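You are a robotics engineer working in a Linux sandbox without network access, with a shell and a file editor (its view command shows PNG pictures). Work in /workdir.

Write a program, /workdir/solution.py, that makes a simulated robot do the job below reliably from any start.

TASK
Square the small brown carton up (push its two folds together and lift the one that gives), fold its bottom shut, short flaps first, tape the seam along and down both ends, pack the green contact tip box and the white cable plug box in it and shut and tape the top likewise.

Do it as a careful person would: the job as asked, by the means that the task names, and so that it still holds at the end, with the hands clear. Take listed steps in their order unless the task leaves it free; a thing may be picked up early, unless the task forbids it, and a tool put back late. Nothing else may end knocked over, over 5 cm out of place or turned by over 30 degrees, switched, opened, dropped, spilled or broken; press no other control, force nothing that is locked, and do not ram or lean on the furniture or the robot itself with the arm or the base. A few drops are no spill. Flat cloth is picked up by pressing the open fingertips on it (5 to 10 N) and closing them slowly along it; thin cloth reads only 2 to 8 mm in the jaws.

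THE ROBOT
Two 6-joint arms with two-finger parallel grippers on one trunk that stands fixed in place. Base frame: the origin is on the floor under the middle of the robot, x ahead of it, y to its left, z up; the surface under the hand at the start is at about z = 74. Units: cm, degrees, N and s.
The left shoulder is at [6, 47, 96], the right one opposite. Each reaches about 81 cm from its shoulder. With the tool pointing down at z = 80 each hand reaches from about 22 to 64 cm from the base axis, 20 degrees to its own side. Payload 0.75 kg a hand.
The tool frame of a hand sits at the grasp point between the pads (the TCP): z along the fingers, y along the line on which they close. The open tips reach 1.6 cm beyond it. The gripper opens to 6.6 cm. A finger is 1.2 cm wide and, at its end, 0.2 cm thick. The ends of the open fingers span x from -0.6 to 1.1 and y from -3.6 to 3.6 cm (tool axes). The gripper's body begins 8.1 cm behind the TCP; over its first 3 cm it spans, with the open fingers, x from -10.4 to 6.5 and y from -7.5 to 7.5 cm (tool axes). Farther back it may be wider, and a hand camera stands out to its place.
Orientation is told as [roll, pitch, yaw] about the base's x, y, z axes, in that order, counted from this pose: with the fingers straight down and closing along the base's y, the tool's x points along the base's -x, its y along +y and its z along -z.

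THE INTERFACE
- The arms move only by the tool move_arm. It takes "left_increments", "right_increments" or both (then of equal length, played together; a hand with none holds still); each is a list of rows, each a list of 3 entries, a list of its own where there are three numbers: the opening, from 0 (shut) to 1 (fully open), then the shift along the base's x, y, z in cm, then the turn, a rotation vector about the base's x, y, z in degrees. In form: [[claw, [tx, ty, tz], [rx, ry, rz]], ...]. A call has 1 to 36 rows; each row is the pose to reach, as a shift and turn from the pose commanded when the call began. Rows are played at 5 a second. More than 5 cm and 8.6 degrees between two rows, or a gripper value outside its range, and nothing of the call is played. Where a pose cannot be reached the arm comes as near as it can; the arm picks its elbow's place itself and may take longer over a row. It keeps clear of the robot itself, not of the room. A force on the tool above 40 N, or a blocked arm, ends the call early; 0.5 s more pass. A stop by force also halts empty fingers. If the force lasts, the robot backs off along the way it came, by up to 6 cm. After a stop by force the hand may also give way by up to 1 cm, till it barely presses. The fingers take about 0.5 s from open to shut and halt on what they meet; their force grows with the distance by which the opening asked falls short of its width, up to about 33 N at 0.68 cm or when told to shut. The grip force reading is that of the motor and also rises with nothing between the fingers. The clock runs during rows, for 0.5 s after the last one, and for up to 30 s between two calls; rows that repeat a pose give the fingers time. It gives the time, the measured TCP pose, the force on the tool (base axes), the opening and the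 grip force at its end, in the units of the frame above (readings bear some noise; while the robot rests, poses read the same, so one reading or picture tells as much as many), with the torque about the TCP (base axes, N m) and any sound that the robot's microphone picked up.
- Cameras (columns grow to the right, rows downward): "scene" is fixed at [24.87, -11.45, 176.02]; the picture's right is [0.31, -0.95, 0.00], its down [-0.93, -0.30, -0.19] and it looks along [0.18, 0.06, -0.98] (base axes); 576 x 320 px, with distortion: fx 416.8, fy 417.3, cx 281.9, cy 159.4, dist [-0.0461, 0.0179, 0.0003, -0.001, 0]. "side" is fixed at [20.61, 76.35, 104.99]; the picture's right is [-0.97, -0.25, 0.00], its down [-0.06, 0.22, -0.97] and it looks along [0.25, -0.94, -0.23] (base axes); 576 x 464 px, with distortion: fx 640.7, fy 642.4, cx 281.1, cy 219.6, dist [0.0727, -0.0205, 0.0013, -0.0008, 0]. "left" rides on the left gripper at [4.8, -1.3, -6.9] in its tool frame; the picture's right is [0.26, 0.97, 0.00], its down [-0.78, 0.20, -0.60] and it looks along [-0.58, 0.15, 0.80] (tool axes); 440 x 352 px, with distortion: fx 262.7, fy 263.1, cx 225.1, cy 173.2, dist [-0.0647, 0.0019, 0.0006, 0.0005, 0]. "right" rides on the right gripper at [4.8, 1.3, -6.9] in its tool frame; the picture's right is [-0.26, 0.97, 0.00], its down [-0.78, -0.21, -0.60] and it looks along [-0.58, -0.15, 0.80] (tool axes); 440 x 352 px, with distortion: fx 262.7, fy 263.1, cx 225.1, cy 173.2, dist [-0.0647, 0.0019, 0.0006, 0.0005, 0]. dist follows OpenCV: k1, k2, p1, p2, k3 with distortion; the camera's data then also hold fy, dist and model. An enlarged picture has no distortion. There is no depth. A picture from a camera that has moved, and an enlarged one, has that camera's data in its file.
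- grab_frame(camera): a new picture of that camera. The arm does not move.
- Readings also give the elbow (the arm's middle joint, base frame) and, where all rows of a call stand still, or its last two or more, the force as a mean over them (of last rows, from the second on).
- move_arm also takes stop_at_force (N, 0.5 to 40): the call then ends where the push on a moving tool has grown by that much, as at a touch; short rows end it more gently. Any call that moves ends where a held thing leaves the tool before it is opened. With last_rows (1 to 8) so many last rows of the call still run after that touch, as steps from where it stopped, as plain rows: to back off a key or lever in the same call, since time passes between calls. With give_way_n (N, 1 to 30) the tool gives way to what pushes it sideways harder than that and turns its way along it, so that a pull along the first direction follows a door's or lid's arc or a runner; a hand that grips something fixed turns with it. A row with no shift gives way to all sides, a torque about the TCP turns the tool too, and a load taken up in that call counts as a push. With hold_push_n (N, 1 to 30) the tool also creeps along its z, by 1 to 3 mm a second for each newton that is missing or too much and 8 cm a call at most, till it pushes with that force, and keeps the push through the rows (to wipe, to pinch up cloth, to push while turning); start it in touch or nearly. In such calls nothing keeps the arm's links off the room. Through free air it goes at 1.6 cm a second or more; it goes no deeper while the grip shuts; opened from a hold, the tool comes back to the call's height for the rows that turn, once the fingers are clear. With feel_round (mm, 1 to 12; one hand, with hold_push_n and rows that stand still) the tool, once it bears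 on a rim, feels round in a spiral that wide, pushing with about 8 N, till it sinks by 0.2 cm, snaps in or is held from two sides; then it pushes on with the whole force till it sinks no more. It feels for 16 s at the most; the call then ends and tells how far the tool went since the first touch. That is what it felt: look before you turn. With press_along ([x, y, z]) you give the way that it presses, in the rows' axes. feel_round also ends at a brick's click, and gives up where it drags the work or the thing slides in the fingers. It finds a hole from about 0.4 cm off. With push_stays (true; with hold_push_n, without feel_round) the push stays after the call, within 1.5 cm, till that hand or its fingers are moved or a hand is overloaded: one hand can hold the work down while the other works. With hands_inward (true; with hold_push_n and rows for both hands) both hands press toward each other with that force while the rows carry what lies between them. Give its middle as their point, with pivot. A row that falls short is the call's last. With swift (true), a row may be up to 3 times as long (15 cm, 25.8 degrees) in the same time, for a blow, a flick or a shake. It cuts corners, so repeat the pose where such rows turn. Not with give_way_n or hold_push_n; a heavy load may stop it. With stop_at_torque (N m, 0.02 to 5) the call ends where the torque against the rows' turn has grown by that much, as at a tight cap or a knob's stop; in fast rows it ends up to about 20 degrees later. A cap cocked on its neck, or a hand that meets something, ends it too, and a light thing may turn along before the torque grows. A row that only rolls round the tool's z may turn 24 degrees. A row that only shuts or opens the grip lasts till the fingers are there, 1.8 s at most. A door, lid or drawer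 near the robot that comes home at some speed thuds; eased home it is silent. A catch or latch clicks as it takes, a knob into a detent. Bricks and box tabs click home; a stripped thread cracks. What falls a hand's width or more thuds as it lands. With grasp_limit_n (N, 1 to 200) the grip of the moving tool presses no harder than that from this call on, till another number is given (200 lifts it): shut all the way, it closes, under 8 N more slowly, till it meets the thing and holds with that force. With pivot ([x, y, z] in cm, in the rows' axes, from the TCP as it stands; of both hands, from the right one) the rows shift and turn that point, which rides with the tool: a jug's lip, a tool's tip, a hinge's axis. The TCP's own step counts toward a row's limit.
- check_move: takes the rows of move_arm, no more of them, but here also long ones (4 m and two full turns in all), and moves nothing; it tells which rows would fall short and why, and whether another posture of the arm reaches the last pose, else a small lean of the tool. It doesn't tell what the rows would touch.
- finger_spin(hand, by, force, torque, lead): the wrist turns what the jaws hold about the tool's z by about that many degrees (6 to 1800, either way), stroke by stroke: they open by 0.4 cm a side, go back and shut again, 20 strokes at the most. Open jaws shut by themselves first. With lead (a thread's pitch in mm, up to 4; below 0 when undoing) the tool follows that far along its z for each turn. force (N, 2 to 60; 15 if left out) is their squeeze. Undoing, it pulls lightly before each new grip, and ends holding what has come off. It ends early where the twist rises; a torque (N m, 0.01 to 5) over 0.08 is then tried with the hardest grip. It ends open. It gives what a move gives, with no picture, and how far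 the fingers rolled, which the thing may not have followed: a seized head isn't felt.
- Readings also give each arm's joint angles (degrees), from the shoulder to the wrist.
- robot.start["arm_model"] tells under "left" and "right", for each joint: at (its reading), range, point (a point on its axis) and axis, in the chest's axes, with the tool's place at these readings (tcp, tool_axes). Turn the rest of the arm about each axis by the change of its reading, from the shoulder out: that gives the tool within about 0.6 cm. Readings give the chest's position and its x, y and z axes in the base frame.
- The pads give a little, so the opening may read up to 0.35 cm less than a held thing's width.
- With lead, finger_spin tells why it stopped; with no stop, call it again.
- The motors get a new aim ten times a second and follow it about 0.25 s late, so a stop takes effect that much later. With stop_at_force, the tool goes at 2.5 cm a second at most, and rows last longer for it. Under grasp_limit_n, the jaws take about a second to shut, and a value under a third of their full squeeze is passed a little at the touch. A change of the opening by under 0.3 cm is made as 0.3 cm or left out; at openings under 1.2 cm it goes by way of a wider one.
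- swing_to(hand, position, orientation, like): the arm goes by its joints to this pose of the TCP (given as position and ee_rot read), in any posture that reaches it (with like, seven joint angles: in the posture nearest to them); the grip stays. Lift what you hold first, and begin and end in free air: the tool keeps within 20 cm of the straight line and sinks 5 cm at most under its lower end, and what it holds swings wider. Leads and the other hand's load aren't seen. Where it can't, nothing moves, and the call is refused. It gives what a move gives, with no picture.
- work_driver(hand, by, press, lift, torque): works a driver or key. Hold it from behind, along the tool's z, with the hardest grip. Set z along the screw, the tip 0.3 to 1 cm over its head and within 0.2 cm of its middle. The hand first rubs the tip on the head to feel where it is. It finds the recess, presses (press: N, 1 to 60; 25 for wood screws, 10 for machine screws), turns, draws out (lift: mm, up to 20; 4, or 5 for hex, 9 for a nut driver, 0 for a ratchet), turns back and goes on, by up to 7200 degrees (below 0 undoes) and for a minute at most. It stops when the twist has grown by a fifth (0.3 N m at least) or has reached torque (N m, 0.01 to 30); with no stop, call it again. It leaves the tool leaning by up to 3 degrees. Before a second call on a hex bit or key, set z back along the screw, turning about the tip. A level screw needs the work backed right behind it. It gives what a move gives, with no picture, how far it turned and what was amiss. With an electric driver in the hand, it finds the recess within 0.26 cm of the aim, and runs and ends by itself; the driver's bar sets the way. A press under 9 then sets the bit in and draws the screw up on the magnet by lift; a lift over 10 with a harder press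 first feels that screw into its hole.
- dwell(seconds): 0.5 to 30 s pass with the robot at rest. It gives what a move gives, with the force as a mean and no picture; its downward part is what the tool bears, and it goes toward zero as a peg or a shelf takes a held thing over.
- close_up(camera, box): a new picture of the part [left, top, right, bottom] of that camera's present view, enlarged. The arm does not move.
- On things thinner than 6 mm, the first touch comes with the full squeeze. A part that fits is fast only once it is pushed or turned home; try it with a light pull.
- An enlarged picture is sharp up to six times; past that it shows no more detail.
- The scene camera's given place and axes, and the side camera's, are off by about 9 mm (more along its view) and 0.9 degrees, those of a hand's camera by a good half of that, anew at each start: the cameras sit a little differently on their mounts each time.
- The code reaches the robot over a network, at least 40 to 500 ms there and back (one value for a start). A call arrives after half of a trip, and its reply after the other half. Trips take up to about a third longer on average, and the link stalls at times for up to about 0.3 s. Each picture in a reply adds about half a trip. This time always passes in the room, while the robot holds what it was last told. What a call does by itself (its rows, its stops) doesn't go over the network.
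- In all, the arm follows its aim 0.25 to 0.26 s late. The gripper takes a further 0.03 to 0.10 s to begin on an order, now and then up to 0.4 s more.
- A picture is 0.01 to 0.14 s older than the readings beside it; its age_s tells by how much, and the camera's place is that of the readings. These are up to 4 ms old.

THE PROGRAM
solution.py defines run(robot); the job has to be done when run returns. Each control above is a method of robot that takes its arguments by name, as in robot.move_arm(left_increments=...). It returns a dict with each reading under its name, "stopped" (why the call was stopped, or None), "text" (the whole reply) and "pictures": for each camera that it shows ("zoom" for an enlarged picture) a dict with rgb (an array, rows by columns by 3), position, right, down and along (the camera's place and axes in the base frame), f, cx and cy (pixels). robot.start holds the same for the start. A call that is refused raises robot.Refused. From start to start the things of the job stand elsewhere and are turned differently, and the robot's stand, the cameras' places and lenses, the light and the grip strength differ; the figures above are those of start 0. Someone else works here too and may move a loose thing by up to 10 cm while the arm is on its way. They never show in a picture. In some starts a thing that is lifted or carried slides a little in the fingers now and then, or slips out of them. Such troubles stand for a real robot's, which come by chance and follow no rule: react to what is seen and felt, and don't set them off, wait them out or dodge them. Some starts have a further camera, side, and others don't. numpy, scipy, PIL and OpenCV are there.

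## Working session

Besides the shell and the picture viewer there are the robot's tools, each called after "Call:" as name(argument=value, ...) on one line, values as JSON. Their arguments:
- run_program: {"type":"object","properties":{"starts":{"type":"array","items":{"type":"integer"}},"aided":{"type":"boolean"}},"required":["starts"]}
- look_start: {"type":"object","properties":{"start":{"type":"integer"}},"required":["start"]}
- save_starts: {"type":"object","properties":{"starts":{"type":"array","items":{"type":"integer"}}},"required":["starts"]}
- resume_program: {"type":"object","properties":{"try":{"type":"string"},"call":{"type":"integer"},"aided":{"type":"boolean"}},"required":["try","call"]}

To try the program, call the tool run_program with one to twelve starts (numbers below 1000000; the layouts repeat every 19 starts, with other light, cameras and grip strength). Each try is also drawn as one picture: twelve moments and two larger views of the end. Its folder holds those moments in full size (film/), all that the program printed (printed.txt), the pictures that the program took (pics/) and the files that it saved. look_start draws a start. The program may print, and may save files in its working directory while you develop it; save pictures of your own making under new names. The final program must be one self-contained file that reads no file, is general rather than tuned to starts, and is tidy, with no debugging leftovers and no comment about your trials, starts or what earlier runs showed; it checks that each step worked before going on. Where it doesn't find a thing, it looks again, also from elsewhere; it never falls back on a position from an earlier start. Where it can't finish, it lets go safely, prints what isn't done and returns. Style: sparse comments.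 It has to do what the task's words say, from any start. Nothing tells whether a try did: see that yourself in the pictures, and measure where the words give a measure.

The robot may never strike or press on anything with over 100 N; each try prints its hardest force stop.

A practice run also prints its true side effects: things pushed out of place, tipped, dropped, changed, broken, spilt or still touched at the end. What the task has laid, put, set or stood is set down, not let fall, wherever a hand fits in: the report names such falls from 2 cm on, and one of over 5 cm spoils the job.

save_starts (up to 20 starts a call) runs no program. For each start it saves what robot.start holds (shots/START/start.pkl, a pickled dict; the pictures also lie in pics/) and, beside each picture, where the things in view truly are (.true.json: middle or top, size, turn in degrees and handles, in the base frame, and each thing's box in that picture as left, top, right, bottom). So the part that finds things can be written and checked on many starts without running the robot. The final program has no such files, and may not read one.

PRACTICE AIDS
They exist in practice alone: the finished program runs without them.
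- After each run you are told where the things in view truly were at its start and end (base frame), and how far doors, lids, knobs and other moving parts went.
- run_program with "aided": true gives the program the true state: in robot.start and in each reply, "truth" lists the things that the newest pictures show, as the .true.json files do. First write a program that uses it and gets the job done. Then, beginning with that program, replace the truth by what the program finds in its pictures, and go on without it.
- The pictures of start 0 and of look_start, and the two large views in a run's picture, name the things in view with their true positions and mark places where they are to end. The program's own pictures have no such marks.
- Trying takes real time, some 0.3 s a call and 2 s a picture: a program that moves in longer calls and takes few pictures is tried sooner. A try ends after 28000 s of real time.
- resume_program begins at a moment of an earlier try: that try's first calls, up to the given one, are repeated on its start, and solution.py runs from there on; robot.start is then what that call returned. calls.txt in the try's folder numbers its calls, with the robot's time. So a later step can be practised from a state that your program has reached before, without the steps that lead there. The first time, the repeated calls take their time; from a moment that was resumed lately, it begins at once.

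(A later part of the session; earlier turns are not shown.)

```bash
cd /workdir; cat src/d_job.py
```

```text
# ---------------------------------------------------------------- the job

TRIES = 2
BOXES = (WHITE_BOX, GREEN_BOX)
YAWS = {FLAT: range(-130, -49, 4), GREEN_BOX: range(-90, 90, 9), WHITE_BOX: range(-90, 90, 9), GUN: range(-60, 61, 6),
        UPTURNED: range(-140, 40, 5), UPRIGHT: range(-140, 40, 5)}
SHAPES = {FLAT: [(88,), (55,), (25,), (2,)]}
# Angle of a short flap, and how far from its crease it is pushed.
SHORT_STROKE = ((20, 5.5), (50, 5.3), (75, 4.6), (95, 4.2), (115, 4.7), (132, 5.8))
GUN_TOOL = aim(0, 38, 180)  # leaning so, the gripper's bracket lies on the handle's tail and the gun cannot droop
GUN_GRIP, ROLLER = vec(-8, -2.8, 2.1), vec(10.35, -6.1, 3)
# The roller's way: along the carton, up from its rim, and the gun's forward lean.
TO_WALL = ((19, -4, 8), (15.5, -4.5, 8))
UP_WALL = ((13.5, -4.5, 8), (13.5, -2.7, 8), (13.5, -0.9, 8))
OVER_EDGE = ((13.9, 2.3, 10), (11.2, 2.5, 14))
RIGHT_HALF = tuple((along, 1.6, 16) for along in range(11, 2, -2))
LEFT_HALF = tuple((along, 1.6, max(18, 5 - 4.3 * along)) for along in range(1, -12, -2))
ROUND_EDGE = ((-14.2, 1.4, 56), (-14.2, -0.6, 56))
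DOWN_WALL = ((-13.5, -0.6, 56), (-13.5, -2.3, 56), (-13.5, -4.1, 56))
CUT = ((-19, -3.5, 48), (-21, 5, 30))
# Hand-camera views for calibration: azimuth from the arm's own, lean, roll, distance.
SURVEY = {"left": [(-60, 55, -120, 34), (-50, 45, 165, 34), (-20, 35, -75, 34), (0, 15, -60, 28), (50, 25, 0, 34), (20, 55, -135, 34)],
          "right": [(-90, 45, -135, 34), (-30, 50, -120, 34), (-60, 0, -150, 28), (90, 45, 120, 34), (30, 55, 165, 34), (10, 40, -150, 28)]}


def looking(point, R, distance):
    """Pose from which the hand's camera sees the point between the open fingers."""
    return Pose(point - R @ (distance * vec(-0.42, 0, 0.9) + vec(4.8, 0, -6.9)), R, OPEN)


class Job:
    def __init__(self, robot):
        self.arms = Arms(robot)
        self.eyes = Eyes(self.arms)
        self.left, self.right = self.arms.left, self.arms.right
        self.places = {}
        self.floor = 95
        self.idle = [self.left, self.right]
        self.carton = FLAT

    # ------------------------------------------------------------ looking about

    def rest(self, *hands):
        self.arms.travel({hand: Pose(vec(24, -55 * hand.side, 110), aim(0, 10), OPEN) for hand in hands}, self.floor)

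    def search(self, thing):
        """Find a thing anywhere on the table: from overhead, then with the hands' cameras."""
        last = self.places.get(thing)
        hints = [last] + [vec(*last[:3], *angles) for angles in (() if last is None else SHAPES.get(thing, ()))]
        hand, view = self.left if thing in BOXES else self.right, self.eyes.view("scene")
        for ahead, aside in ((42, 0), (45, 20), (42, -15), (45, 40), (None, None)):
            for hint in hints:
                guess = spot(view, thing, YAWS[thing], hand.shoulder, hint)
                if guess is not None:
                    place = self.eyes.locate(thing, guess, [view, self.eyes.place(self.eyes.shoot_round(thing.at(guess)))])
                    if place is not None:
                        return place
            if ahead is None:
                raise Trouble(f"cannot find the {thing.name}")
            point = vec(ahead, hand.shoulder[1] + aside * hand.side, TABLE)
            self.arms.travel({hand: looking(point, aim(bearing(point - hand.shoulder), 10), 46)}, self.floor)
            view = self.eyes.view(hand.name)

    def glance(self, thing, *hands):
        """Bring a thing's place up to date without moving. False if it is not seen near its last place."""
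        views = [self.eyes.view(hand.name) for hand in hands]
        place = self.eyes.locate(thing, self.places[thing], views) if views and thing is not self.carton else None
        if place is None:
            views.append(self.eyes.place(self.eyes.shoot_round(thing.at(self.places[thing]))))
            place = self.eyes.locate(thing, self.places[thing], views)
        if place is not None:
            self.places[thing] = place
        return place is not None

    def find(self, thing):
        self.rest(*self.idle)
        self.places[thing] = self.search(thing)

    def look(self, thing, *hands):
        if not self.glance(thing, *hands):
            self.find(thing)

    def approach(self, thing, plan):
        """Bring hands to the start of the paths that plan() gives, with the thing still where they expect it."""
        trusted, paths = False, plan()
        for _ in range(5):
            self.arms.travel(paths, self.floor)
            seen = self.glance(thing, *paths)
            if not seen and not trusted:
                self.find(thing)
            last, paths = paths, plan()
            stayed = all(steps_between(last[hand][0], paths[hand][0], 1.8, 6) == 1 for hand in paths)
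            if stayed and (seen or trusted):
                return paths
            trusted = stayed
        raise Trouble(f"the {thing.name} does not stay in place")

    def survey(self):
        for hand in (self.left, self.right):
            self.arms.swing(hand, hand.solve(shifted(hand.goal, 3 * Z), hand.q))
        self.rest(self.left, self.right)
        for _ in range(3):
            self.places = {thing: self.search(thing) for thing in (FLAT, *BOXES)}
            if self.calibrate():
                break
        else:
            raise Trouble("the hands' cameras do not agree with the overhead one")
        self.places[FLAT] = vec(*self.places[FLAT], 2)
        self.places[GUN] = self.search(GUN)
        self.rest(self.left, self.right)
        self.lay_out()

    def calibrate(self):
        shots = [self.eyes.shoot_round(thing.at(place)) for thing, place in self.places.items()]
        flat, along = on_table(self.places[FLAT]), heading(self.places[FLAT][2])
        middles = {self.left: (flat - 12 * along + sum(on_table(self.places[box]) for box in BOXES)) / 3,
                   self.right: flat + 8.5 * along}
        for hand, middle in middles.items():
            for azimuth, lean, roll, distance in SURVEY[hand.name]:
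                R = aim(bearing(middle - hand.shoulder) + hand.side * azimuth, lean, hand.side * roll)
                pose = looking(middle, R, distance)
                pose = shifted(pose, max(88 - hand.lowest(pose), 0) * Z)
                for _ in range(8):
                    if hand.stretch(pose) > 59.5:
                        pose = shifted(pose, 2 * heading(bearing(hand.shoulder - middle)))
                if hand.plan([pose])[0] > 3:
                    self.arms.travel({hand: pose}, 88)
                    shots.append(self.eyes.shoot(hand.name))
            self.rest(hand)
        agreed = self.eyes.calibrate(shots, self.places)
        self.left.restart()
        self.right.restart()
        return agreed

    def lay_out(self):
        """Choose where on the table each stage of the work is done."""
        view = self.eyes.view("scene")
        colours = view.from_above(TABLE)
        taken = view.fill([solid for thing in (FLAT, *BOXES) for solid in thing.at(self.places[thing])])
        covered = cv2.dilate(sample(taken.astype(np.uint8), view.project(MAP + TABLE * Z)), np.ones((7, 7), np.uint8)) > 0
        top = blobs(closed(colours.blue | covered, 7), 7)[0]
        middle = top[:, (MAP[0, :, 1] > -45) & (MAP[0, :, 1] < 25)]
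        self.edge = np.percentile(MAP[middle.argmax(axis=0), 0, 0][middle.any(axis=0)], 30)
        self.free = (top | colours.white) & (MAP[..., 0] > self.edge + 1) & (MAP[..., 0] < self.edge + 34)

        x = max(42, self.edge + 12)
        gun_side = np.vstack(GUN.at(self.places[GUN]))[:, 1].max()
        in_reach = self.left.shoulder[1] - 5.6 - np.sqrt(57 ** 2 - (x - self.left.shoulder[0]) ** 2)
        self.flat_place = vec(x, max(gun_side + 54, in_reach) - 12, -90)
        x = max(39, self.edge + 11)
        self.work_place = vec(x, -15, -68)
        self.tape_place = vec(x, 0.35 * (x - 39) - 16, -48)
        self.pack_place = vec(x, self.left.shoulder[1] - np.sqrt(60 ** 2 - (x - self.left.shoulder[0]) ** 2), -80)

    # ------------------------------------------------------------ moving things about

    def drag(self, hand, thing, plan):
        """Press a fingertip on a thing and slide it; plan() gives the point, its shift and the thing's new place."""
        def paths():
            point, shift, _ = plan()
            away = bearing(point - hand.shoulder)
            return {hand: hand.choose([by_tip(point + offset, aim(away, *slant), 0) for offset in (5 * Z, 0, shift)]
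                                      for slant in ((0, 0), (10, 0), (20, 90), (27, 90)))}

        self.approach(thing, paths)
        (point, shift, end), R = plan(), hand.goal.R
        self.arms.move({hand: by_tip(point + Z, R)})
        self.arms.move({hand: by_tip(point, R)}, 0.5, push={hand: (-6 * Z, TIP * Z)})
        self.arms.move({hand: by_tip(point + shift, R)}, 1.5, push={hand: (3 * unit(shift) - 6 * Z, TIP * Z)})
        probe("drag")
        self.arms.move({hand: [by_tip(point + shift + up * Z, R) for up in (0, 6)]})
        self.places[thing][:3] = end
        self.look(thing, hand)

    def box_grips(self, box, place, leans):
        return [Pose(on_table(place, box.size[2] - 0.9), aim(yaw, lean), OPEN) for lean in leans
                for yaw in sorted((place[2], place[2] + 180), key=lambda yaw: abs(wrap(yaw + 35)))]

    def off_carton(self, pose):
        """How far the gripper keeps from the sides of the upright carton."""
        if self.carton is not UPRIGHT:
            return np.inf
        points = (pose.p + OUTLINE @ pose.R.T - on_table(self.places[UPRIGHT])) @ rot(Z, self.places[UPRIGHT][2])
        return (np.abs(points) - UPRIGHT.size / 2)[:, :2].max(axis=1).min()

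    def pick_box(self, box, leans):
        """Take a box by its long sides and lift it; returns how the fingers lean."""
        hand = self.left

        def paths():
            grips = sorted(self.box_grips(box, self.places[box], leans), key=lambda grip: -min(self.off_carton(grip), 1))
            return [[shifted(grip, 8 * Z), grip] for grip in grips]

        def nearer():
            top, axis = on_table(self.places[box], box.size[2]), heading(self.places[box][2])
            shift = 6 * heading(bearing(hand.shoulder - top))
            return top + np.sign(axis @ shift) * (box.size[0] / 2 - 2) * axis, shift, self.places[box] + shift

        for _ in range(6):
            if max(hand.plan(path)[0] for path in paths()) < 4:
                self.drag(hand, box, nearer)
                continue
            grip = self.approach(box, lambda: {hand: hand.choose(paths())})[hand][1]
            self.arms.move({hand: shifted(grip, 3 * Z)})
            self.arms.settle(hand)
            self.arms.move({hand: grip}, 1.0)
            if hand.at.p[2] - grip.p[2] < 0.8 and abs(self.arms.grip(hand, 0) - box.size[1]) < 0.5:
                hand.load = (2 * Z, np.zeros(3))
                hand.outline = np.vstack([OUTLINE, (box.at(self.places[box])[0] - grip.p) @ grip.R])
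                self.arms.move({hand: shifted(grip, 8 * Z)})
                probe(f"lifted {hand.width}")
                return np.degrees(np.arccos(min(-grip.R[2, 2], 1)))
            self.arms.grip(hand, OPEN)
            self.arms.move({hand: shifted(grip, 8 * Z)})
        raise Trouble(f"cannot take hold of the {box.name}")

    def rooms_for(self, box):
        """Places where a box is out of the way and easy to pack from, the nearest first."""
        flat = np.vstack(FLAT.at(self.places[FLAT]) + FLAT.at(self.flat_place))
        squaring = Thing("", "", block((-18, 30), (-14, 14), (0,)), block((-25, 0), (-3.5, 3.5), (0,))).at(self.flat_place)
        carton = UPRIGHT.at((*self.pack_place, 0, 0, 0, 0))
        others = [other.at(self.places[other])[0] for other in BOXES if other is not box]
        blocked = ~self.free | footprint([flat, *squaring, drum(17, (0,)) + on_table(self.work_place), *carton, *others], 1.0)
        tall = footprint(carton, 2.0) | (MAP[..., 0] < PLATFORM_FRONT + 3)
        x, y, yaw = self.places[box]
        moves = np.hypot(MAP[..., 0] - x, MAP[..., 1] - y)
        length, width = box.size[:2] / 2
        options = []
        for turned in (yaw, *range(-90, 90, 15)):
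            grip = self.box_grips(box, (0, 0, turned), [20])[0]
            reach = np.linalg.norm(MAP + grip.p - WRIST * grip.R[:, 2] - self.left.shoulder, axis=2)
            needs = Thing("", "", box.solids[0], block((-2, 2), (-width - 1.7, width + 1.7), (0,))).at((0, 0, turned))
            cost = moves + abs(wrap(turned - yaw, 180)) / 20 + 100 * (reach > 58)
            cost += 400 * share(blocked, stencil(needs, 0.4)) + 200 * share(tall, stencil([grip.p + OUTLINE[:8] @ grip.R.T]))
            options.append((cost.min(), vec(*MAP.reshape(-1, 3)[cost.argmin()][:2], turned)))
        options.sort(key=lambda option: option[0])
        return [room for cost, room in options if cost < options[0][0] + 20]

    def set_box_down(self, box, lean):
        hand = self.left
        above, down = hand.choose([shifted(grip, 6 * Z), shifted(grip, -0.2 * Z)]
                                  for room in self.rooms_for(box) for grip in self.box_grips(box, room, [lean]))
        self.arms.travel({hand: [above, down]}, 82)
        self.arms.press({hand: down._replace(opening=0)}, speed=1.0)
        hand.load, hand.outline = None, OUTLINE
        self.arms.grip(hand, OPEN)
        self.arms.move({hand: above})
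        self.places[box] = vec(*down.p[:2], bearing(down.R[:, 1]) - 90)
        self.look(box, hand)

    def clear_boxes(self):
        for _ in range(3):
            for box in sorted(BOXES, key=lambda box: -self.places[box][1]):
                miss = self.rooms_for(box)[0] - self.places[box]
                if np.linalg.norm(miss[:2]) > 1.5 or abs(wrap(miss[2], 180)) > 20:
                    self.set_box_down(box, self.pick_box(box, (0, 15, 25, 35, 42)))
        self.rest(self.left)

    # ------------------------------------------------------------ squaring up

    def slide_flat(self):
        def plan():
            """A flat that is dragged by a point off its middle turns as well."""
            start, end = self.places[FLAT], self.flat_place
            first, last = (on_table(place, 1.1) + 8.6 * heading(place[2]) for place in (start, end))
            shift, turn = last - first, end[2] - start[2]
            lever = 170 * np.radians(turn) * np.cross(shift, Z) / (shift @ shift + 1)
            if abs(turn) > 3 * np.linalg.norm(shift):
                lever = 15 * heading(start[2])
            lever = rot(Z, start[2]) @ np.clip(lever @ rot(Z, start[2]), vec(-15, -6, 0), vec(15, 6, 0))
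            return first + lever, shift + rot(Z, turn) @ lever - lever, end

        for _ in range(6):
            if (np.abs(self.places[FLAT][:3] - self.flat_place) < vec(2, 1.5, 5)).all():
                return
            self.drag(self.right, FLAT, plan)
        raise Trouble("cannot slide the flat carton into place")

    def at_near_fold(self, angle, back=0.0, up=0.0):
        """The left fingertips stand on the table against the lower layer, and lean away as the wall rises."""
        x, y, yaw = self.places[FLAT][:3]
        lean = np.interp(angle, (35, 80), (13, 50))
        corner = on_table((x, y), up + 1.2 * sin(lean)) - (12.07 + back) * heading(yaw)
        return Pose(corner - aim(yaw, lean) @ vec(-0.6, 0, TIP), aim(yaw, lean), 4.0)

    def far_fold(self, angle):
        x, y, yaw = self.places[FLAT][:3]
        return on_table((x, y), 0.7 + 17 * sin(angle)) + (12.4 + 17 * cos(angle)) * heading(yaw)

    def over_far_fold(self, angle, back=0.0, up=0.0):
        """The right fingers overhang the fold, so that they push its upper layer."""
        yaw = self.places[FLAT][2]
        R = aim(yaw + 180, np.interp(angle, (10, 60), (-14, -22)))
        return Pose(self.far_fold(angle) + back * heading(yaw) + (up + 0.3 - angle / 150) * Z - R @ vec(-0.6, 0, 0.8), R, 5.0)

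    def round_far_fold(self, angle, back=0.0, up=0.0):
        """One right finger lies behind the fold; the other comes to bear on the top wall."""
        yaw = self.places[FLAT][2]
        R = aim(yaw + 180, 38, 90)
        depth, opening = (np.interp(angle, (35, 80), ends) for ends in ((1.3, 2.2), (6, 3.6)))
        tip = self.far_fold(angle) - depth * (Z + heading(yaw) / np.tan(np.radians(max(angle, 52))))
        return Pose(tip + back * heading(yaw) + up * Z + R @ vec(0, opening / 2 * np.sign(R[2, 1]), -TIP), R, opening)

    def squeeze(self, angle, far_pose):
        """Push the two folds together. Returns how far the right hand got beyond its goal."""
        along = heading(self.places[FLAT][2])
        force = np.interp(angle, (30, 50, 90), (12, 9, 5))
        down = np.interp(angle, (0, 75, 92), (0, 4, 11))
        push = {self.left: (0.7 * force * along - 4 * Z, TIP * Z), self.right: (-force * along - down * Z, TIP * Z)}
        self.arms.press({self.left: self.at_near_fold(angle), self.right: far_pose}, push)
        probe(f"{angle:.0f} {F()}", True, 'side')
        return (far_pose.p - self.right.at.p) @ along

    def raise_walls(self, far_hand, angles):
        """Lift the far fold while squeezing. Returns the angle reached."""
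        reached = self.places[FLAT][3]
        for angle in angles:
            if not -1.7 < self.squeeze(angle, far_hand(angle)) < 1.3:
                break
            reached = angle
        return reached

    def set_stop(self, angle):
        """Stand the left fingertips just short of the near fold; the carton will slide up to them."""
        self.arms.move({self.left: self.at_near_fold(angle, 0.8, 1)})
        self.arms.settle(self.left)
        self.places[FLAT][:2] -= 0.8 * heading(self.places[FLAT][2])[:2]
        self.arms.move({self.left: [self.at_near_fold(angle)] * 2}, 0.5, push={self.left: (-4 * Z, TIP * Z)})

    def break_open(self):
        left, right, near, far = self.left, self.right, self.at_near_fold, self.over_far_fold
        self.slide_flat()
        self.approach(FLAT, lambda: {left: [near(0, 2, 5), near(0), near(80)], right: [far(0, 3, 5), far(0), far(80)]})
        self.arms.move({right: far(0, 1.2, 1)})
        self.arms.settle(right)
        self.arms.move({right: far(0, 1.2)}, 0.6)
        self.set_stop(0)
        slack = 0
        for _ in range(3):
            beyond = self.squeeze(2, far(2, -slack))
            if beyond < 0.3:
                break
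            slack += beyond
        reached = self.raise_walls(lambda angle: far(angle, -slack), (8, 18, 32, 55, 74))
        rest = max(2, reached - 55)
        self.arms.move({right: [far(angle, 0.3 - slack) for angle in np.linspace(reached, rest, 4)] + [far(rest, 4, 1), far(rest, 6, 6)]}, 1.2)
        self.arms.move({left: [near(reached, 1, 0.5), near(reached, 4, 6)]})
        self.places[FLAT] = vec(*self.places[FLAT][:3], rest)

    def bend_over(self):
        """Take the walls well past square, as far as they go; the creases spring back to square."""
        left, right, near, far = self.left, self.right, self.at_near_fold, self.round_far_fold

        def paths():
            angle = self.places[FLAT][3]
            return {left: [near(angle, 4, 5), near(angle), near(90)], right: [far(angle, 4, 5), far(angle), far(90), far(138)]}

        self.approach(FLAT, paths)
        angle = self.places[FLAT][3]
        self.set_stop(angle)
        self.arms.move({right: [far(angle, 3), far(angle)]}, 1.2)
        if self.raise_walls(far, np.linspace(angle + 5, 97, 5)) > 90:
            self.arms.move({left: [near(90, 4, 2), near(90, 17, 5)]})
            for angle, force in ((107, 10), (120, 7), (130, 6), (138, 8)):
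                self.arms.press({right: far(angle)}, {right: (-force * Z, TIP * Z)})
                probe("over" + F(), True, 'side')
            for angle in (120, 100, 90):
                self.arms.press({right: far(angle, 0.5, 0.6)})
            self.places[FLAT][3] = 88
        self.arms.press({left: backed(left.goal, 3), right: backed(right.goal, 8, OPEN)})

    def square_up(self):
        for _ in range(TRIES):
            if self.places[FLAT][3] < 10:
                self.break_open()
            else:
                self.bend_over()
            probe("free", True, 'side')
            self.look(FLAT, self.right)
            if self.places[FLAT][3] > 84:
                return
        raise Trouble("cannot square the carton up")
```

```bash
cd /workdir; cat src/e_flaps.py src/f_tape.py src/g_pack.py
```

```text
    def stand_up(self):
        """Pinch the upper bottom flap and with it turn the carton bottom up, onto the work place."""
        hand = self.right

        def path(turn, slant):
            yaw, poses = self.places[FLAT][2], []
            start, end = on_table(self.places[FLAT], 8.85), on_table(self.work_place, 18)
            for done in np.linspace(0, 1, 13):
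                tilt, over = min(135 * done, 90), max(done - 0.25, 0) / 0.75
                M = rot(Z, yaw + 90 + (self.work_place[2] - yaw + turn) * over) @ rot(Y, tilt)
                middle = start + (end - start) * vec(over, over, min(tilt / 30, 1))
                poses.append(Pose(middle + M @ vec(-12.2, 0, 8.7), M @ aim(slant, 90, -90)))
            return [shifted(backed(poses[0], 5), 1.5 * Z, OPEN), *poses, shifted(poses[-1], -4.6 * Z)]

        self.rest(self.left)
        _, grip, *carry, down = self.approach(FLAT, lambda: {hand: hand.choose(
            path(turn, slant) for turn in (-180, 0) for slant in (25, 15, 35, 45))})[hand]
        self.arms.move({hand: grip}, 1.5)
        self.arms.settle(hand)
        self.arms.grip(hand, 0)
        probe(f"pinched {hand.width}", True, 'side')
        hand.load = (1.1 * Z, 10 * Z)
        self.arms.move({hand: carry})
        probe(f"carried {hand.width}", True, 'side')
        self.arms.move({hand: [down] * 2}, 0.8)
        hand.load = None
        self.arms.grip(hand, 4)
        self.arms.move({hand: backed(down, 6)})
        self.carton, self.floor = UPTURNED, 104
        self.places[UPTURNED] = vec(*self.work_place, 5, 0, 0, 0)
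        self.rest(hand)
        self.look(UPTURNED)

    # ------------------------------------------------------------ folding the flaps

    def on_rim(self, along, across, up):
        """A point told from the middle of the carton's opening: to the right, away and up."""
        place = self.places[self.carton]
        return on_table(place, self.carton.size[2] + up) + rot(Z, place[2]) @ vec(along + across * sin(place[3]), across, 0)

    def toward(self, azimuth, lean, roll=0):
        return aim(self.places[self.carton][2] + azimuth, lean, roll)

    def pinch(self, hand, plan):
        """Take a flap between the fingers; plan() gives paths from before it. Returns the rest of the one chosen."""
        _, grip, *rest = self.approach(self.carton, lambda: {hand: hand.choose(plan())})[hand]
        self.arms.move({hand: grip}, 1.5)
        self.arms.settle(hand)
        if not 0.1 < self.arms.grip(hand, 0) < 0.6:
            raise Trouble("missed the flap")
        probe(f"pinched {hand.width}", True)
        self.idle.remove(hand)
        return rest

    def unpinch(self, hand, opening):
        self.arms.grip(hand, opening)
        self.arms.move({hand: backed(hand.goal, 6.5)})
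        self.idle.append(hand)

    def carried(self, pose, target):
        """Where a pose on the carton gets to when the carton goes to the target place."""
        place = self.places[self.carton]
        turn = rot(Z, target[2] - place[2])
        return Pose(on_table(target) + turn @ (pose.p - on_table(place)), turn @ pose.R)

    def is_at(self, target):
        return (np.abs(self.places[self.carton][:3] - target) < vec(1.2, 1.5, 3)).all()

    def bring(self, hand, target):
        """Slide the carton to a place by the flap that the hand holds."""
        for _ in range(3):
            self.look(self.carton)
            if self.is_at(target):
                return
            self.arms.move({hand: [self.carried(hand.goal, target)] * 2}, 1.2, 3)
            self.places[self.carton][:3] = target

    def twist_short_flap(self):
        """Paths that grip the left short flap from above and twist it inward."""
        yaw, skew = self.places[self.carton][2:4]
        for lean in (25, 35, 15):
            turns = [rot(Z, yaw - skew * (1 - angle / 60)) @ rot(Y, angle) for angle in (0, 25, 40, 55)]
            poses = [Pose(self.on_rim(-12.15, 0, 0) + turn @ vec(0, 1.5, 6.8), turn @ aim(90, lean)) for turn in turns]
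            yield [backed(poses[0], 6.5, 4.6)] + poses

    def about_crease(self, side, pose, angle):
        """A pose turned inward about the crease of the far (1) or near (-1) long flap."""
        crease, turn = self.on_rim(0, 8.65 * side, 0), rot(heading(self.places[self.carton][2]), side * angle)
        return Pose(crease + turn @ (pose.p - crease), turn @ pose.R)

    def pinch_long_flap(self, side, target):
        """The left hand takes a long flap by its left end, in a way that lets it twist it and slide the carton."""
        def paths():
            for lean in (75, 85):
                grip = Pose(self.on_rim(-9.5, 8.65 * side, 6), self.toward(0, lean))
                twists = [self.about_crease(side, grip, angle) for angle in (0, 40, 80, 40)]
                moved = [self.carried(pose, target) for pose in twists]
                yield [backed(grip, 6.5, 4.6), *([grip, *moved] if side > 0 else [*twists, moved[-1]])]

        self.pinch(self.left, paths)

    def brace(self):
        """An open sleeve shears at any push, unless a short flap leans in between the long ones."""
        twists = self.pinch(self.right, self.twist_short_flap)
        self.arms.move({self.right: twists + twists[-1:]}, turn=4)
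        probe("twisted", True)
        self.arms.move({self.right: twists[::-1]}, turn=4)
        self.unpinch(self.right, 3)
        self.places[self.carton][3] /= 2
        probe("braced", True)

    def at_short_flap(self, hand, angle, radius, across, swing, off=0.0):
        """Shut fingertips on the short flap at the hand's own end; leaning so, the gripper passes the long flaps' ends."""
        R = self.toward(90 + 90 * hand.side - swing, 48)
        along, up = 12.15 - radius * sin(angle) + (0.2 + off) * cos(angle), radius * cos(angle) + (0.2 + off) * sin(angle)
        corner = vec(np.interp(angle, (30, 50), (-0.6, 1.1)), 0, TIP)
        return Pose(self.on_rim(hand.side * along, across, up) - R @ corner, R, 0)

    def short_stroke(self, hand, first, last):
        def path(swing):
            stroke = [self.at_short_flap(hand, angle, radius, np.interp(angle, (40, 90), (first, last)), swing)
                      for angle, radius in SHORT_STROKE]
            before = self.at_short_flap(hand, 0, 5.5, first, swing, 2.5)
            return [shifted(before, 6 * Z), before, *stroke, stroke[-1], backed(stroke[-1], 9), shifted(before, 6 * Z)]

        return hand.choose(map(path, (12, 20, 5)))

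    def crease_short_flap(self, hand, path):
        """Bend it as far in as it goes; it springs back to a little above level."""
        self.arms.move({hand: path[1]})
        self.arms.settle(hand, within=0.4)
        self.arms.move({hand: path[2:5]}, 1.2)
        probe(F(), True)
        self.arms.move({hand: path[5:-2]}, 1.2)
        probe(F(), True)
        self.arms.move({hand: path[-2:]})
        probe(F(), True)

    def crease_left_flap(self):
        left, right = self.left, self.right
        paths = self.approach(self.carton, lambda: {
            left: self.short_stroke(left, -2.5, -2.5),
            right: right.choose([self.at_short_flap(right, 0, up, -2.5, swing, off) for up, off in ((11, 4), (1, 2.5), (1, 0))]
                                for swing in (12, 20, 30))})
        self.arms.move({right: paths[right][1:]}, 1.5)
        self.crease_short_flap(left, paths[left])
        self.arms.move({right: paths[right][1::-1]})
        self.places[self.carton][3] = 0

    def twist(self, side, grip, *angles):
        self.arms.move({self.left: [shifted(self.about_crease(side, grip, angle), -Z) for angle in angles]}, turn=4)
        probe("twisted", True)

    def over_short_flaps(self, along, up):
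        """Tilted so, the open right hand has a fingertip on the left short flap and a finger's back on the right one."""
        R = rot(heading(self.places[self.carton][2] + 90), 31) @ self.toward(90, 20)
        return Pose(self.on_rim(along, 1.2, up) - R @ vec(0.25, 3.5 * np.sign(R[2, 1]), TIP), R, OPEN)

    def crease_flaps(self):
        """A long flap only passes over the short ones while both are held level."""
        left, right = self.left, self.right
        self.find(self.carton)
        self.pinch_long_flap(1, self.work_place)
        self.bring(left, self.work_place)
        grip = left.goal
        path = self.short_stroke(right, 6, 3.5)
        self.arms.travel({right: path}, self.floor)
        self.crease_short_flap(right, path)
        clear, *down = (self.over_short_flaps(*step) for step in ((-6.2, 13), (-6.2, 5), (-5.8, 2), (-5.5, -1.2)))
        above, hold = right.choose([by_tip(self.on_rim(5.5, 3.5, up), R, 0) for up in (11, 3.2)] for R in (
            rot(heading(self.places[self.carton][2] + 90), tilt) @ self.toward(90, 0) for tilt in (15, 25, 35)))
        self.arms.travel({right: [clear, *down, clear, above, hold]}, self.floor)
        self.arms.move({right: down[0]})
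        self.arms.move({right: down[1:]}, 1.2)
        probe("both" + F(), True)
        self.twist(1, grip, 25, 45, 45)
        self.arms.move({right: [down[1], clear, above]}, 1.8)
        self.twist(1, grip, 60, 80, 80, 60)
        self.arms.move({right: hold}, 1.5)
        self.idle.remove(right)
        self.unpinch(left, 2)
        self.places[self.carton][4:] = 58, 0, 88

        self.pinch_long_flap(-1, self.tape_place)
        grip = left.goal
        self.twist(-1, grip, 25, 40, 60, 80, 80, 60)
        self.arms.move({right: above, left: self.about_crease(-1, grip, 40)})
        self.idle.append(right)
        self.rest(right)
        self.places[self.carton][4:6] = 35
        self.bring(left, self.tape_place)
        self.unpinch(left, 2)
        probe("let go", True)

    def fold_long_flaps(self):
        """The right hand folds the near flap; the left follows with the far one and ends up holding both."""
        left, right = self.left, self.right

        def near(across, up, swing):
            return by_corner(self.on_rim(4.5, across, up), self.toward(90 + swing, 45), 0)

        def far(across, up, lean):
            return by_corner(self.on_rim(-3, across - OPEN / 2, up), self.toward(0, lean), OPEN)

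        leads = ((-5.2, 11), (-5.2, 6), (-5, 3.5), (-3.8, 1.3), (-3.4, 0.3), (-3.4, 0.3))
        follows = ((5.2, 11), (5.2, 6), (5, 3.5), (3.7, 1.3), (3.3, 0.3), (3.3, 0.3))
        paths = self.approach(self.carton, lambda: {
            left: left.choose([far(*step, lean) for step in follows] for lean in (45, 35, 52)),
            right: right.choose([near(*step, swing) for step in leads] for swing in (0, 15, -15, 30))})
        for hand in (right, left):
            self.arms.move({hand: paths[hand][1:]}, 1.0, push={hand: (-9 * Z, TIP * Z)})
            probe("down" + F(), True)
        self.arms.move({right: [shifted(right.goal, 4 * Z), paths[right][0]]})
        probe("shut" + F(), True)
        self.places[self.carton][4:] = 90
        self.idle = [right]

    # ------------------------------------------------------------ taping

    def gun_grip(self):
        turn = rot(Z, self.places[GUN][2])
        return Pose(on_table(self.places[GUN]) + turn @ GUN_GRIP, turn @ GUN_TOOL, 5.3)

    def take_gun(self):
        hand = self.right
        for _ in range(TRIES):
            self.find(GUN)
            grip = self.approach(GUN, lambda: {hand: [backed(self.gun_grip(), 10, 5.3), self.gun_grip()]})[hand][1]
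            self.arms.move({hand: backed(grip, 5)})
            self.arms.settle(hand)
            self.arms.move({hand: [grip] * 2}, 1.0)
            probe("gun", True)
            if 1.9 < self.arms.grip(hand, 0) < 2.35:
                hand.load = (2.5 * Z, GUN_TOOL.T @ vec(4, 1, 0))
                hand.outline = np.vstack([OUTLINE, (block((-18.4, 11.6), (-7.3, 5.3), (0.5, 5.3)) - GUN_GRIP) @ GUN_TOOL])
                self.idle.remove(hand)
                return
            self.arms.grip(hand, 5.3)
            self.arms.move({hand: backed(grip, 10)})
        raise Trouble("cannot take hold of the tape gun")

    def put_gun_back(self):
        hand, grip = self.right, self.gun_grip()
        self.arms.travel({hand: [shifted(grip, 4 * Z), grip]}, self.floor)
        self.arms.settle(hand)
        self.arms.press({hand: shifted(grip, -0.2 * Z)}, speed=0.8)
        hand.load, hand.outline = None, OUTLINE
        self.arms.grip(hand, 5.3)
        self.arms.move({hand: backed(grip, 10)})
        self.idle.append(hand)
        self.rest(hand)
        probe('taped', True, 'side')
        probe('taped', True)

    def roller_at(self, along, up, lean):
        """The gun is pulled from right to left, head down, its handle leading."""
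        back = heading(self.places[self.carton][2])
        across = np.cross(back, Z)
        gun = rot(across, lean) @ np.column_stack([-Z, back, across])
        return Pose(self.on_rim(along, self.tape_offset, up) + gun @ (GUN_GRIP - ROLLER), gun @ GUN_TOOL)

    def lead_roller(self, way):
        self.arms.move({self.right: [self.roller_at(*step) for step in way]}, 1.0, 4)
        gshow(way[-1])

    def roll(self, way, along, up):
        """Roll tape on with a push along and up. It is heard coming off the roll; if not, go on a little, then deeper."""
        force = along * heading(self.places[self.carton][2]) + up * Z
        push = {self.right: (force, GUN_TOOL.T @ (ROLLER - GUN_GRIP))}
        ahead = deeper = 0
        for last, step in zip(way[:1] + way, way):
            while True:
                heard = len(self.arms.heard)
                pose = self.roller_at(*(step + ahead * np.subtract(step, last)))
                self.arms.move({self.right: [shifted(pose, deeper * unit(force))] * 2}, 1.0, 4, push)
                gshow((step, ahead, round(deeper, 1)))
                if "rip" in self.arms.heard[heard:]:
                    break
                if step != last and not ahead:
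                    ahead = 0.4
                elif deeper < 1.5:
                    deeper += 0.4
                else:
                    raise Trouble("the tape does not take")

    def anchor(self):
        """Hold the carton down beside the seam, out of the gun's way."""
        hand = self.left
        path = hand.choose([by_corner(self.on_rim(-9, 6.5, up), self.toward(azimuth, lean), 0) for up in (4, 0.3)]
                           for lean in (55, 45) for azimuth in (-50, -42, -58))
        self.arms.press({hand: shifted(hand.goal, 2 * Z)})
        self.arms.travel({hand: path}, self.on_rim(0, 0, 3)[2])
        self.arms.press({hand: path[1]}, {hand: (-13 * Z, TIP * Z)})
        probe("anchor" + F(), True)

    def lay_tape(self):
        self.look(self.carton)
        self.tape_offset = -0.6
        whole = TO_WALL + UP_WALL + OVER_EDGE + RIGHT_HALF + LEFT_HALF + ROUND_EDGE + DOWN_WALL + CUT
        self.arms.travel({self.right: [self.roller_at(*step) for step in whole]}, 84)
        self.lead_roller(TO_WALL)
        self.arms.settle(self.right)
        self.roll(UP_WALL, -6, 1)
        self.lead_roller(OVER_EDGE)
        self.roll(RIGHT_HALF, -2, -7)
        self.anchor()
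        self.roll(LEFT_HALF, -2, -7)
        self.lead_roller(ROUND_EDGE)
        self.roll(DOWN_WALL, 6, -1)
        self.lead_roller(CUT)
        self.arms.press({self.left: shifted(self.left.goal, 4 * Z)})
        self.idle.append(self.left)
        self.floor = self.on_rim(0, 0, 4)[2]
        self.rest(self.left)

    # ------------------------------------------------------------ packing

    def at_end_wall(self, hand, place, height, roll=None, back=0.0):
        """Fingertips on the hand's own end wall: spread and square to it they hold, shut and aslant they are a pivot."""
        inward = -hand.side * heading(place[2])
        if roll is None:
            R = rot(inward, -45 * (hand is self.right)) @ aim(bearing(inward), 55)
        else:
            R = rot(inward, roll) @ aim(bearing(inward), 90 - 8 * cos(roll))
        contact = on_table(place, height) - (12.35 + back + 0.6 * abs(R[:, 0] @ inward)) * inward
        return Pose(contact - TIP * R[:, 2], R, 0 if roll is None else 6)

    def clamp(self, driver, way):
        """Take the carton between the hands along way(), a list of places, heights and rolls of the driving hand."""
        hands = (self.left, self.right)

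        def poses(step, back=0.0, up=0.0):
            place, height, roll = step
            return {hand: self.at_end_wall(hand, place, height + up, roll if hand is driver else None, back) for hand in hands}

        def paths():
            steps = [poses(way()[0], 4, 3), *map(poses, way()), poses(way()[-1], 3, 3)]
            return {hand: [step[hand] for step in steps] for hand in hands}

        self.approach(self.carton, paths)
        self.arms.move(poses(way()[0], 1.8))
        self.arms.settle(*hands)
        self.places[self.carton][:2] -= 0.7 * driver.side * heading(self.places[self.carton][2])[:2]
        steps = way()
        self.arms.move({driver: poses(steps[0])[driver]}, 0.8)
        for part in [steps[:1] * 2] + [steps[i:i + 4] for i in range(1, len(steps), 4)]:
            push = {hand: (-13 * hand.side * heading(part[-1][0][2]), TIP * Z) for hand in hands}
            self.arms.move({hand: [poses(step)[hand] for step in part] for hand in hands}, 1.2, 5, push)
            cshow(f"clamp {part[-1][2]:.0f}")
        self.arms.move({hand: [poses(steps[-1], *away)[hand] for away in ((0.5, 0), (3, 0), (3, 3))] for hand in hands}, 1.0)
        self.places[self.carton][:3] = steps[-1][0]

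    def turn_upright(self):
        def slide():
            start = self.places[UPTURNED][:3]
            return [(start + (self.pack_place - start) * done, 13.5, 0) for done in np.linspace(0, 1, 9)]

        def roll():
            start = self.places[UPTURNED][:3]
            return [(start + (self.pack_place - start) * done,
                     np.interp(done, (0, 0.1, 0.2, 0.7, 0.95, 1), (11.15, 14, 16, 16, 10, 7.3)), 180 - sense * 180 * done)
                    for done in np.linspace(0, 1, 21)]

        self.look(UPTURNED)
        if not self.is_at(self.pack_place):
            self.clamp(self.left, slide)
        sense = np.sign(self.right.q[4])
        self.clamp(self.right, roll)
        self.carton, self.floor = UPRIGHT, 96
        self.places[UPRIGHT] = vec(*self.pack_place, 0, 0, 0, 0)
        self.find(UPRIGHT)

    def pack_box(self, box, tilt):
        """The gripper only just fits the opening, so it is tilted to set a box down at one side."""
        hand = self.left
        lean = self.pick_box(box, (20, 12, 26))

        def path():
            R = rot(heading(self.places[UPRIGHT][2]), tilt) @ self.toward(0, lean)
            down = Pose(self.on_rim(0.5, 9.2 * sin(tilt), 0), R)
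            down = shifted(down, (TABLE + 2 * BOARD - hand.lowest(down)) * Z)
            aside = np.sign(tilt) * heading(self.places[UPRIGHT][2] + 90)
            return {hand: [Pose(self.on_rim(-2.5, 0, 10.5 + box.size[2]), self.toward(0, lean + 5))] + [
                shifted(down, up * Z + off * aside) for up, off in ((11, 0.5), (6, 0.5), (4, -0.3), (1.5, -0.3), (0, 0))]}

        above, *entry, down = self.approach(UPRIGHT, path)[hand]
        self.arms.move({hand: entry[0]})
        self.arms.settle(hand)
        probe("entry" + F(), True)
        self.arms.move({hand: entry[1:3]}, 1.2)
        probe("entry" + F(), True)
        self.arms.press({hand: down}, {hand: (-3 * Z, TIP * Z)}, 0.8)
        probe("down" + F(), True, 'left')
        hand.load, hand.outline = None, OUTLINE
        self.arms.grip(hand, OPEN)
        self.arms.move({hand: [*entry[::-1], above]}, 1.5)
        probe("out" + F(), True, 'left')
        log(things(self.arms.robot.truth).get(box.name))

    def pack(self):
        for box, tilt in ((GREEN_BOX, 22), (WHITE_BOX, -18)):
            self.pack_box(box, tilt)
        self.rest(self.left)
        self.look(UPRIGHT)
```

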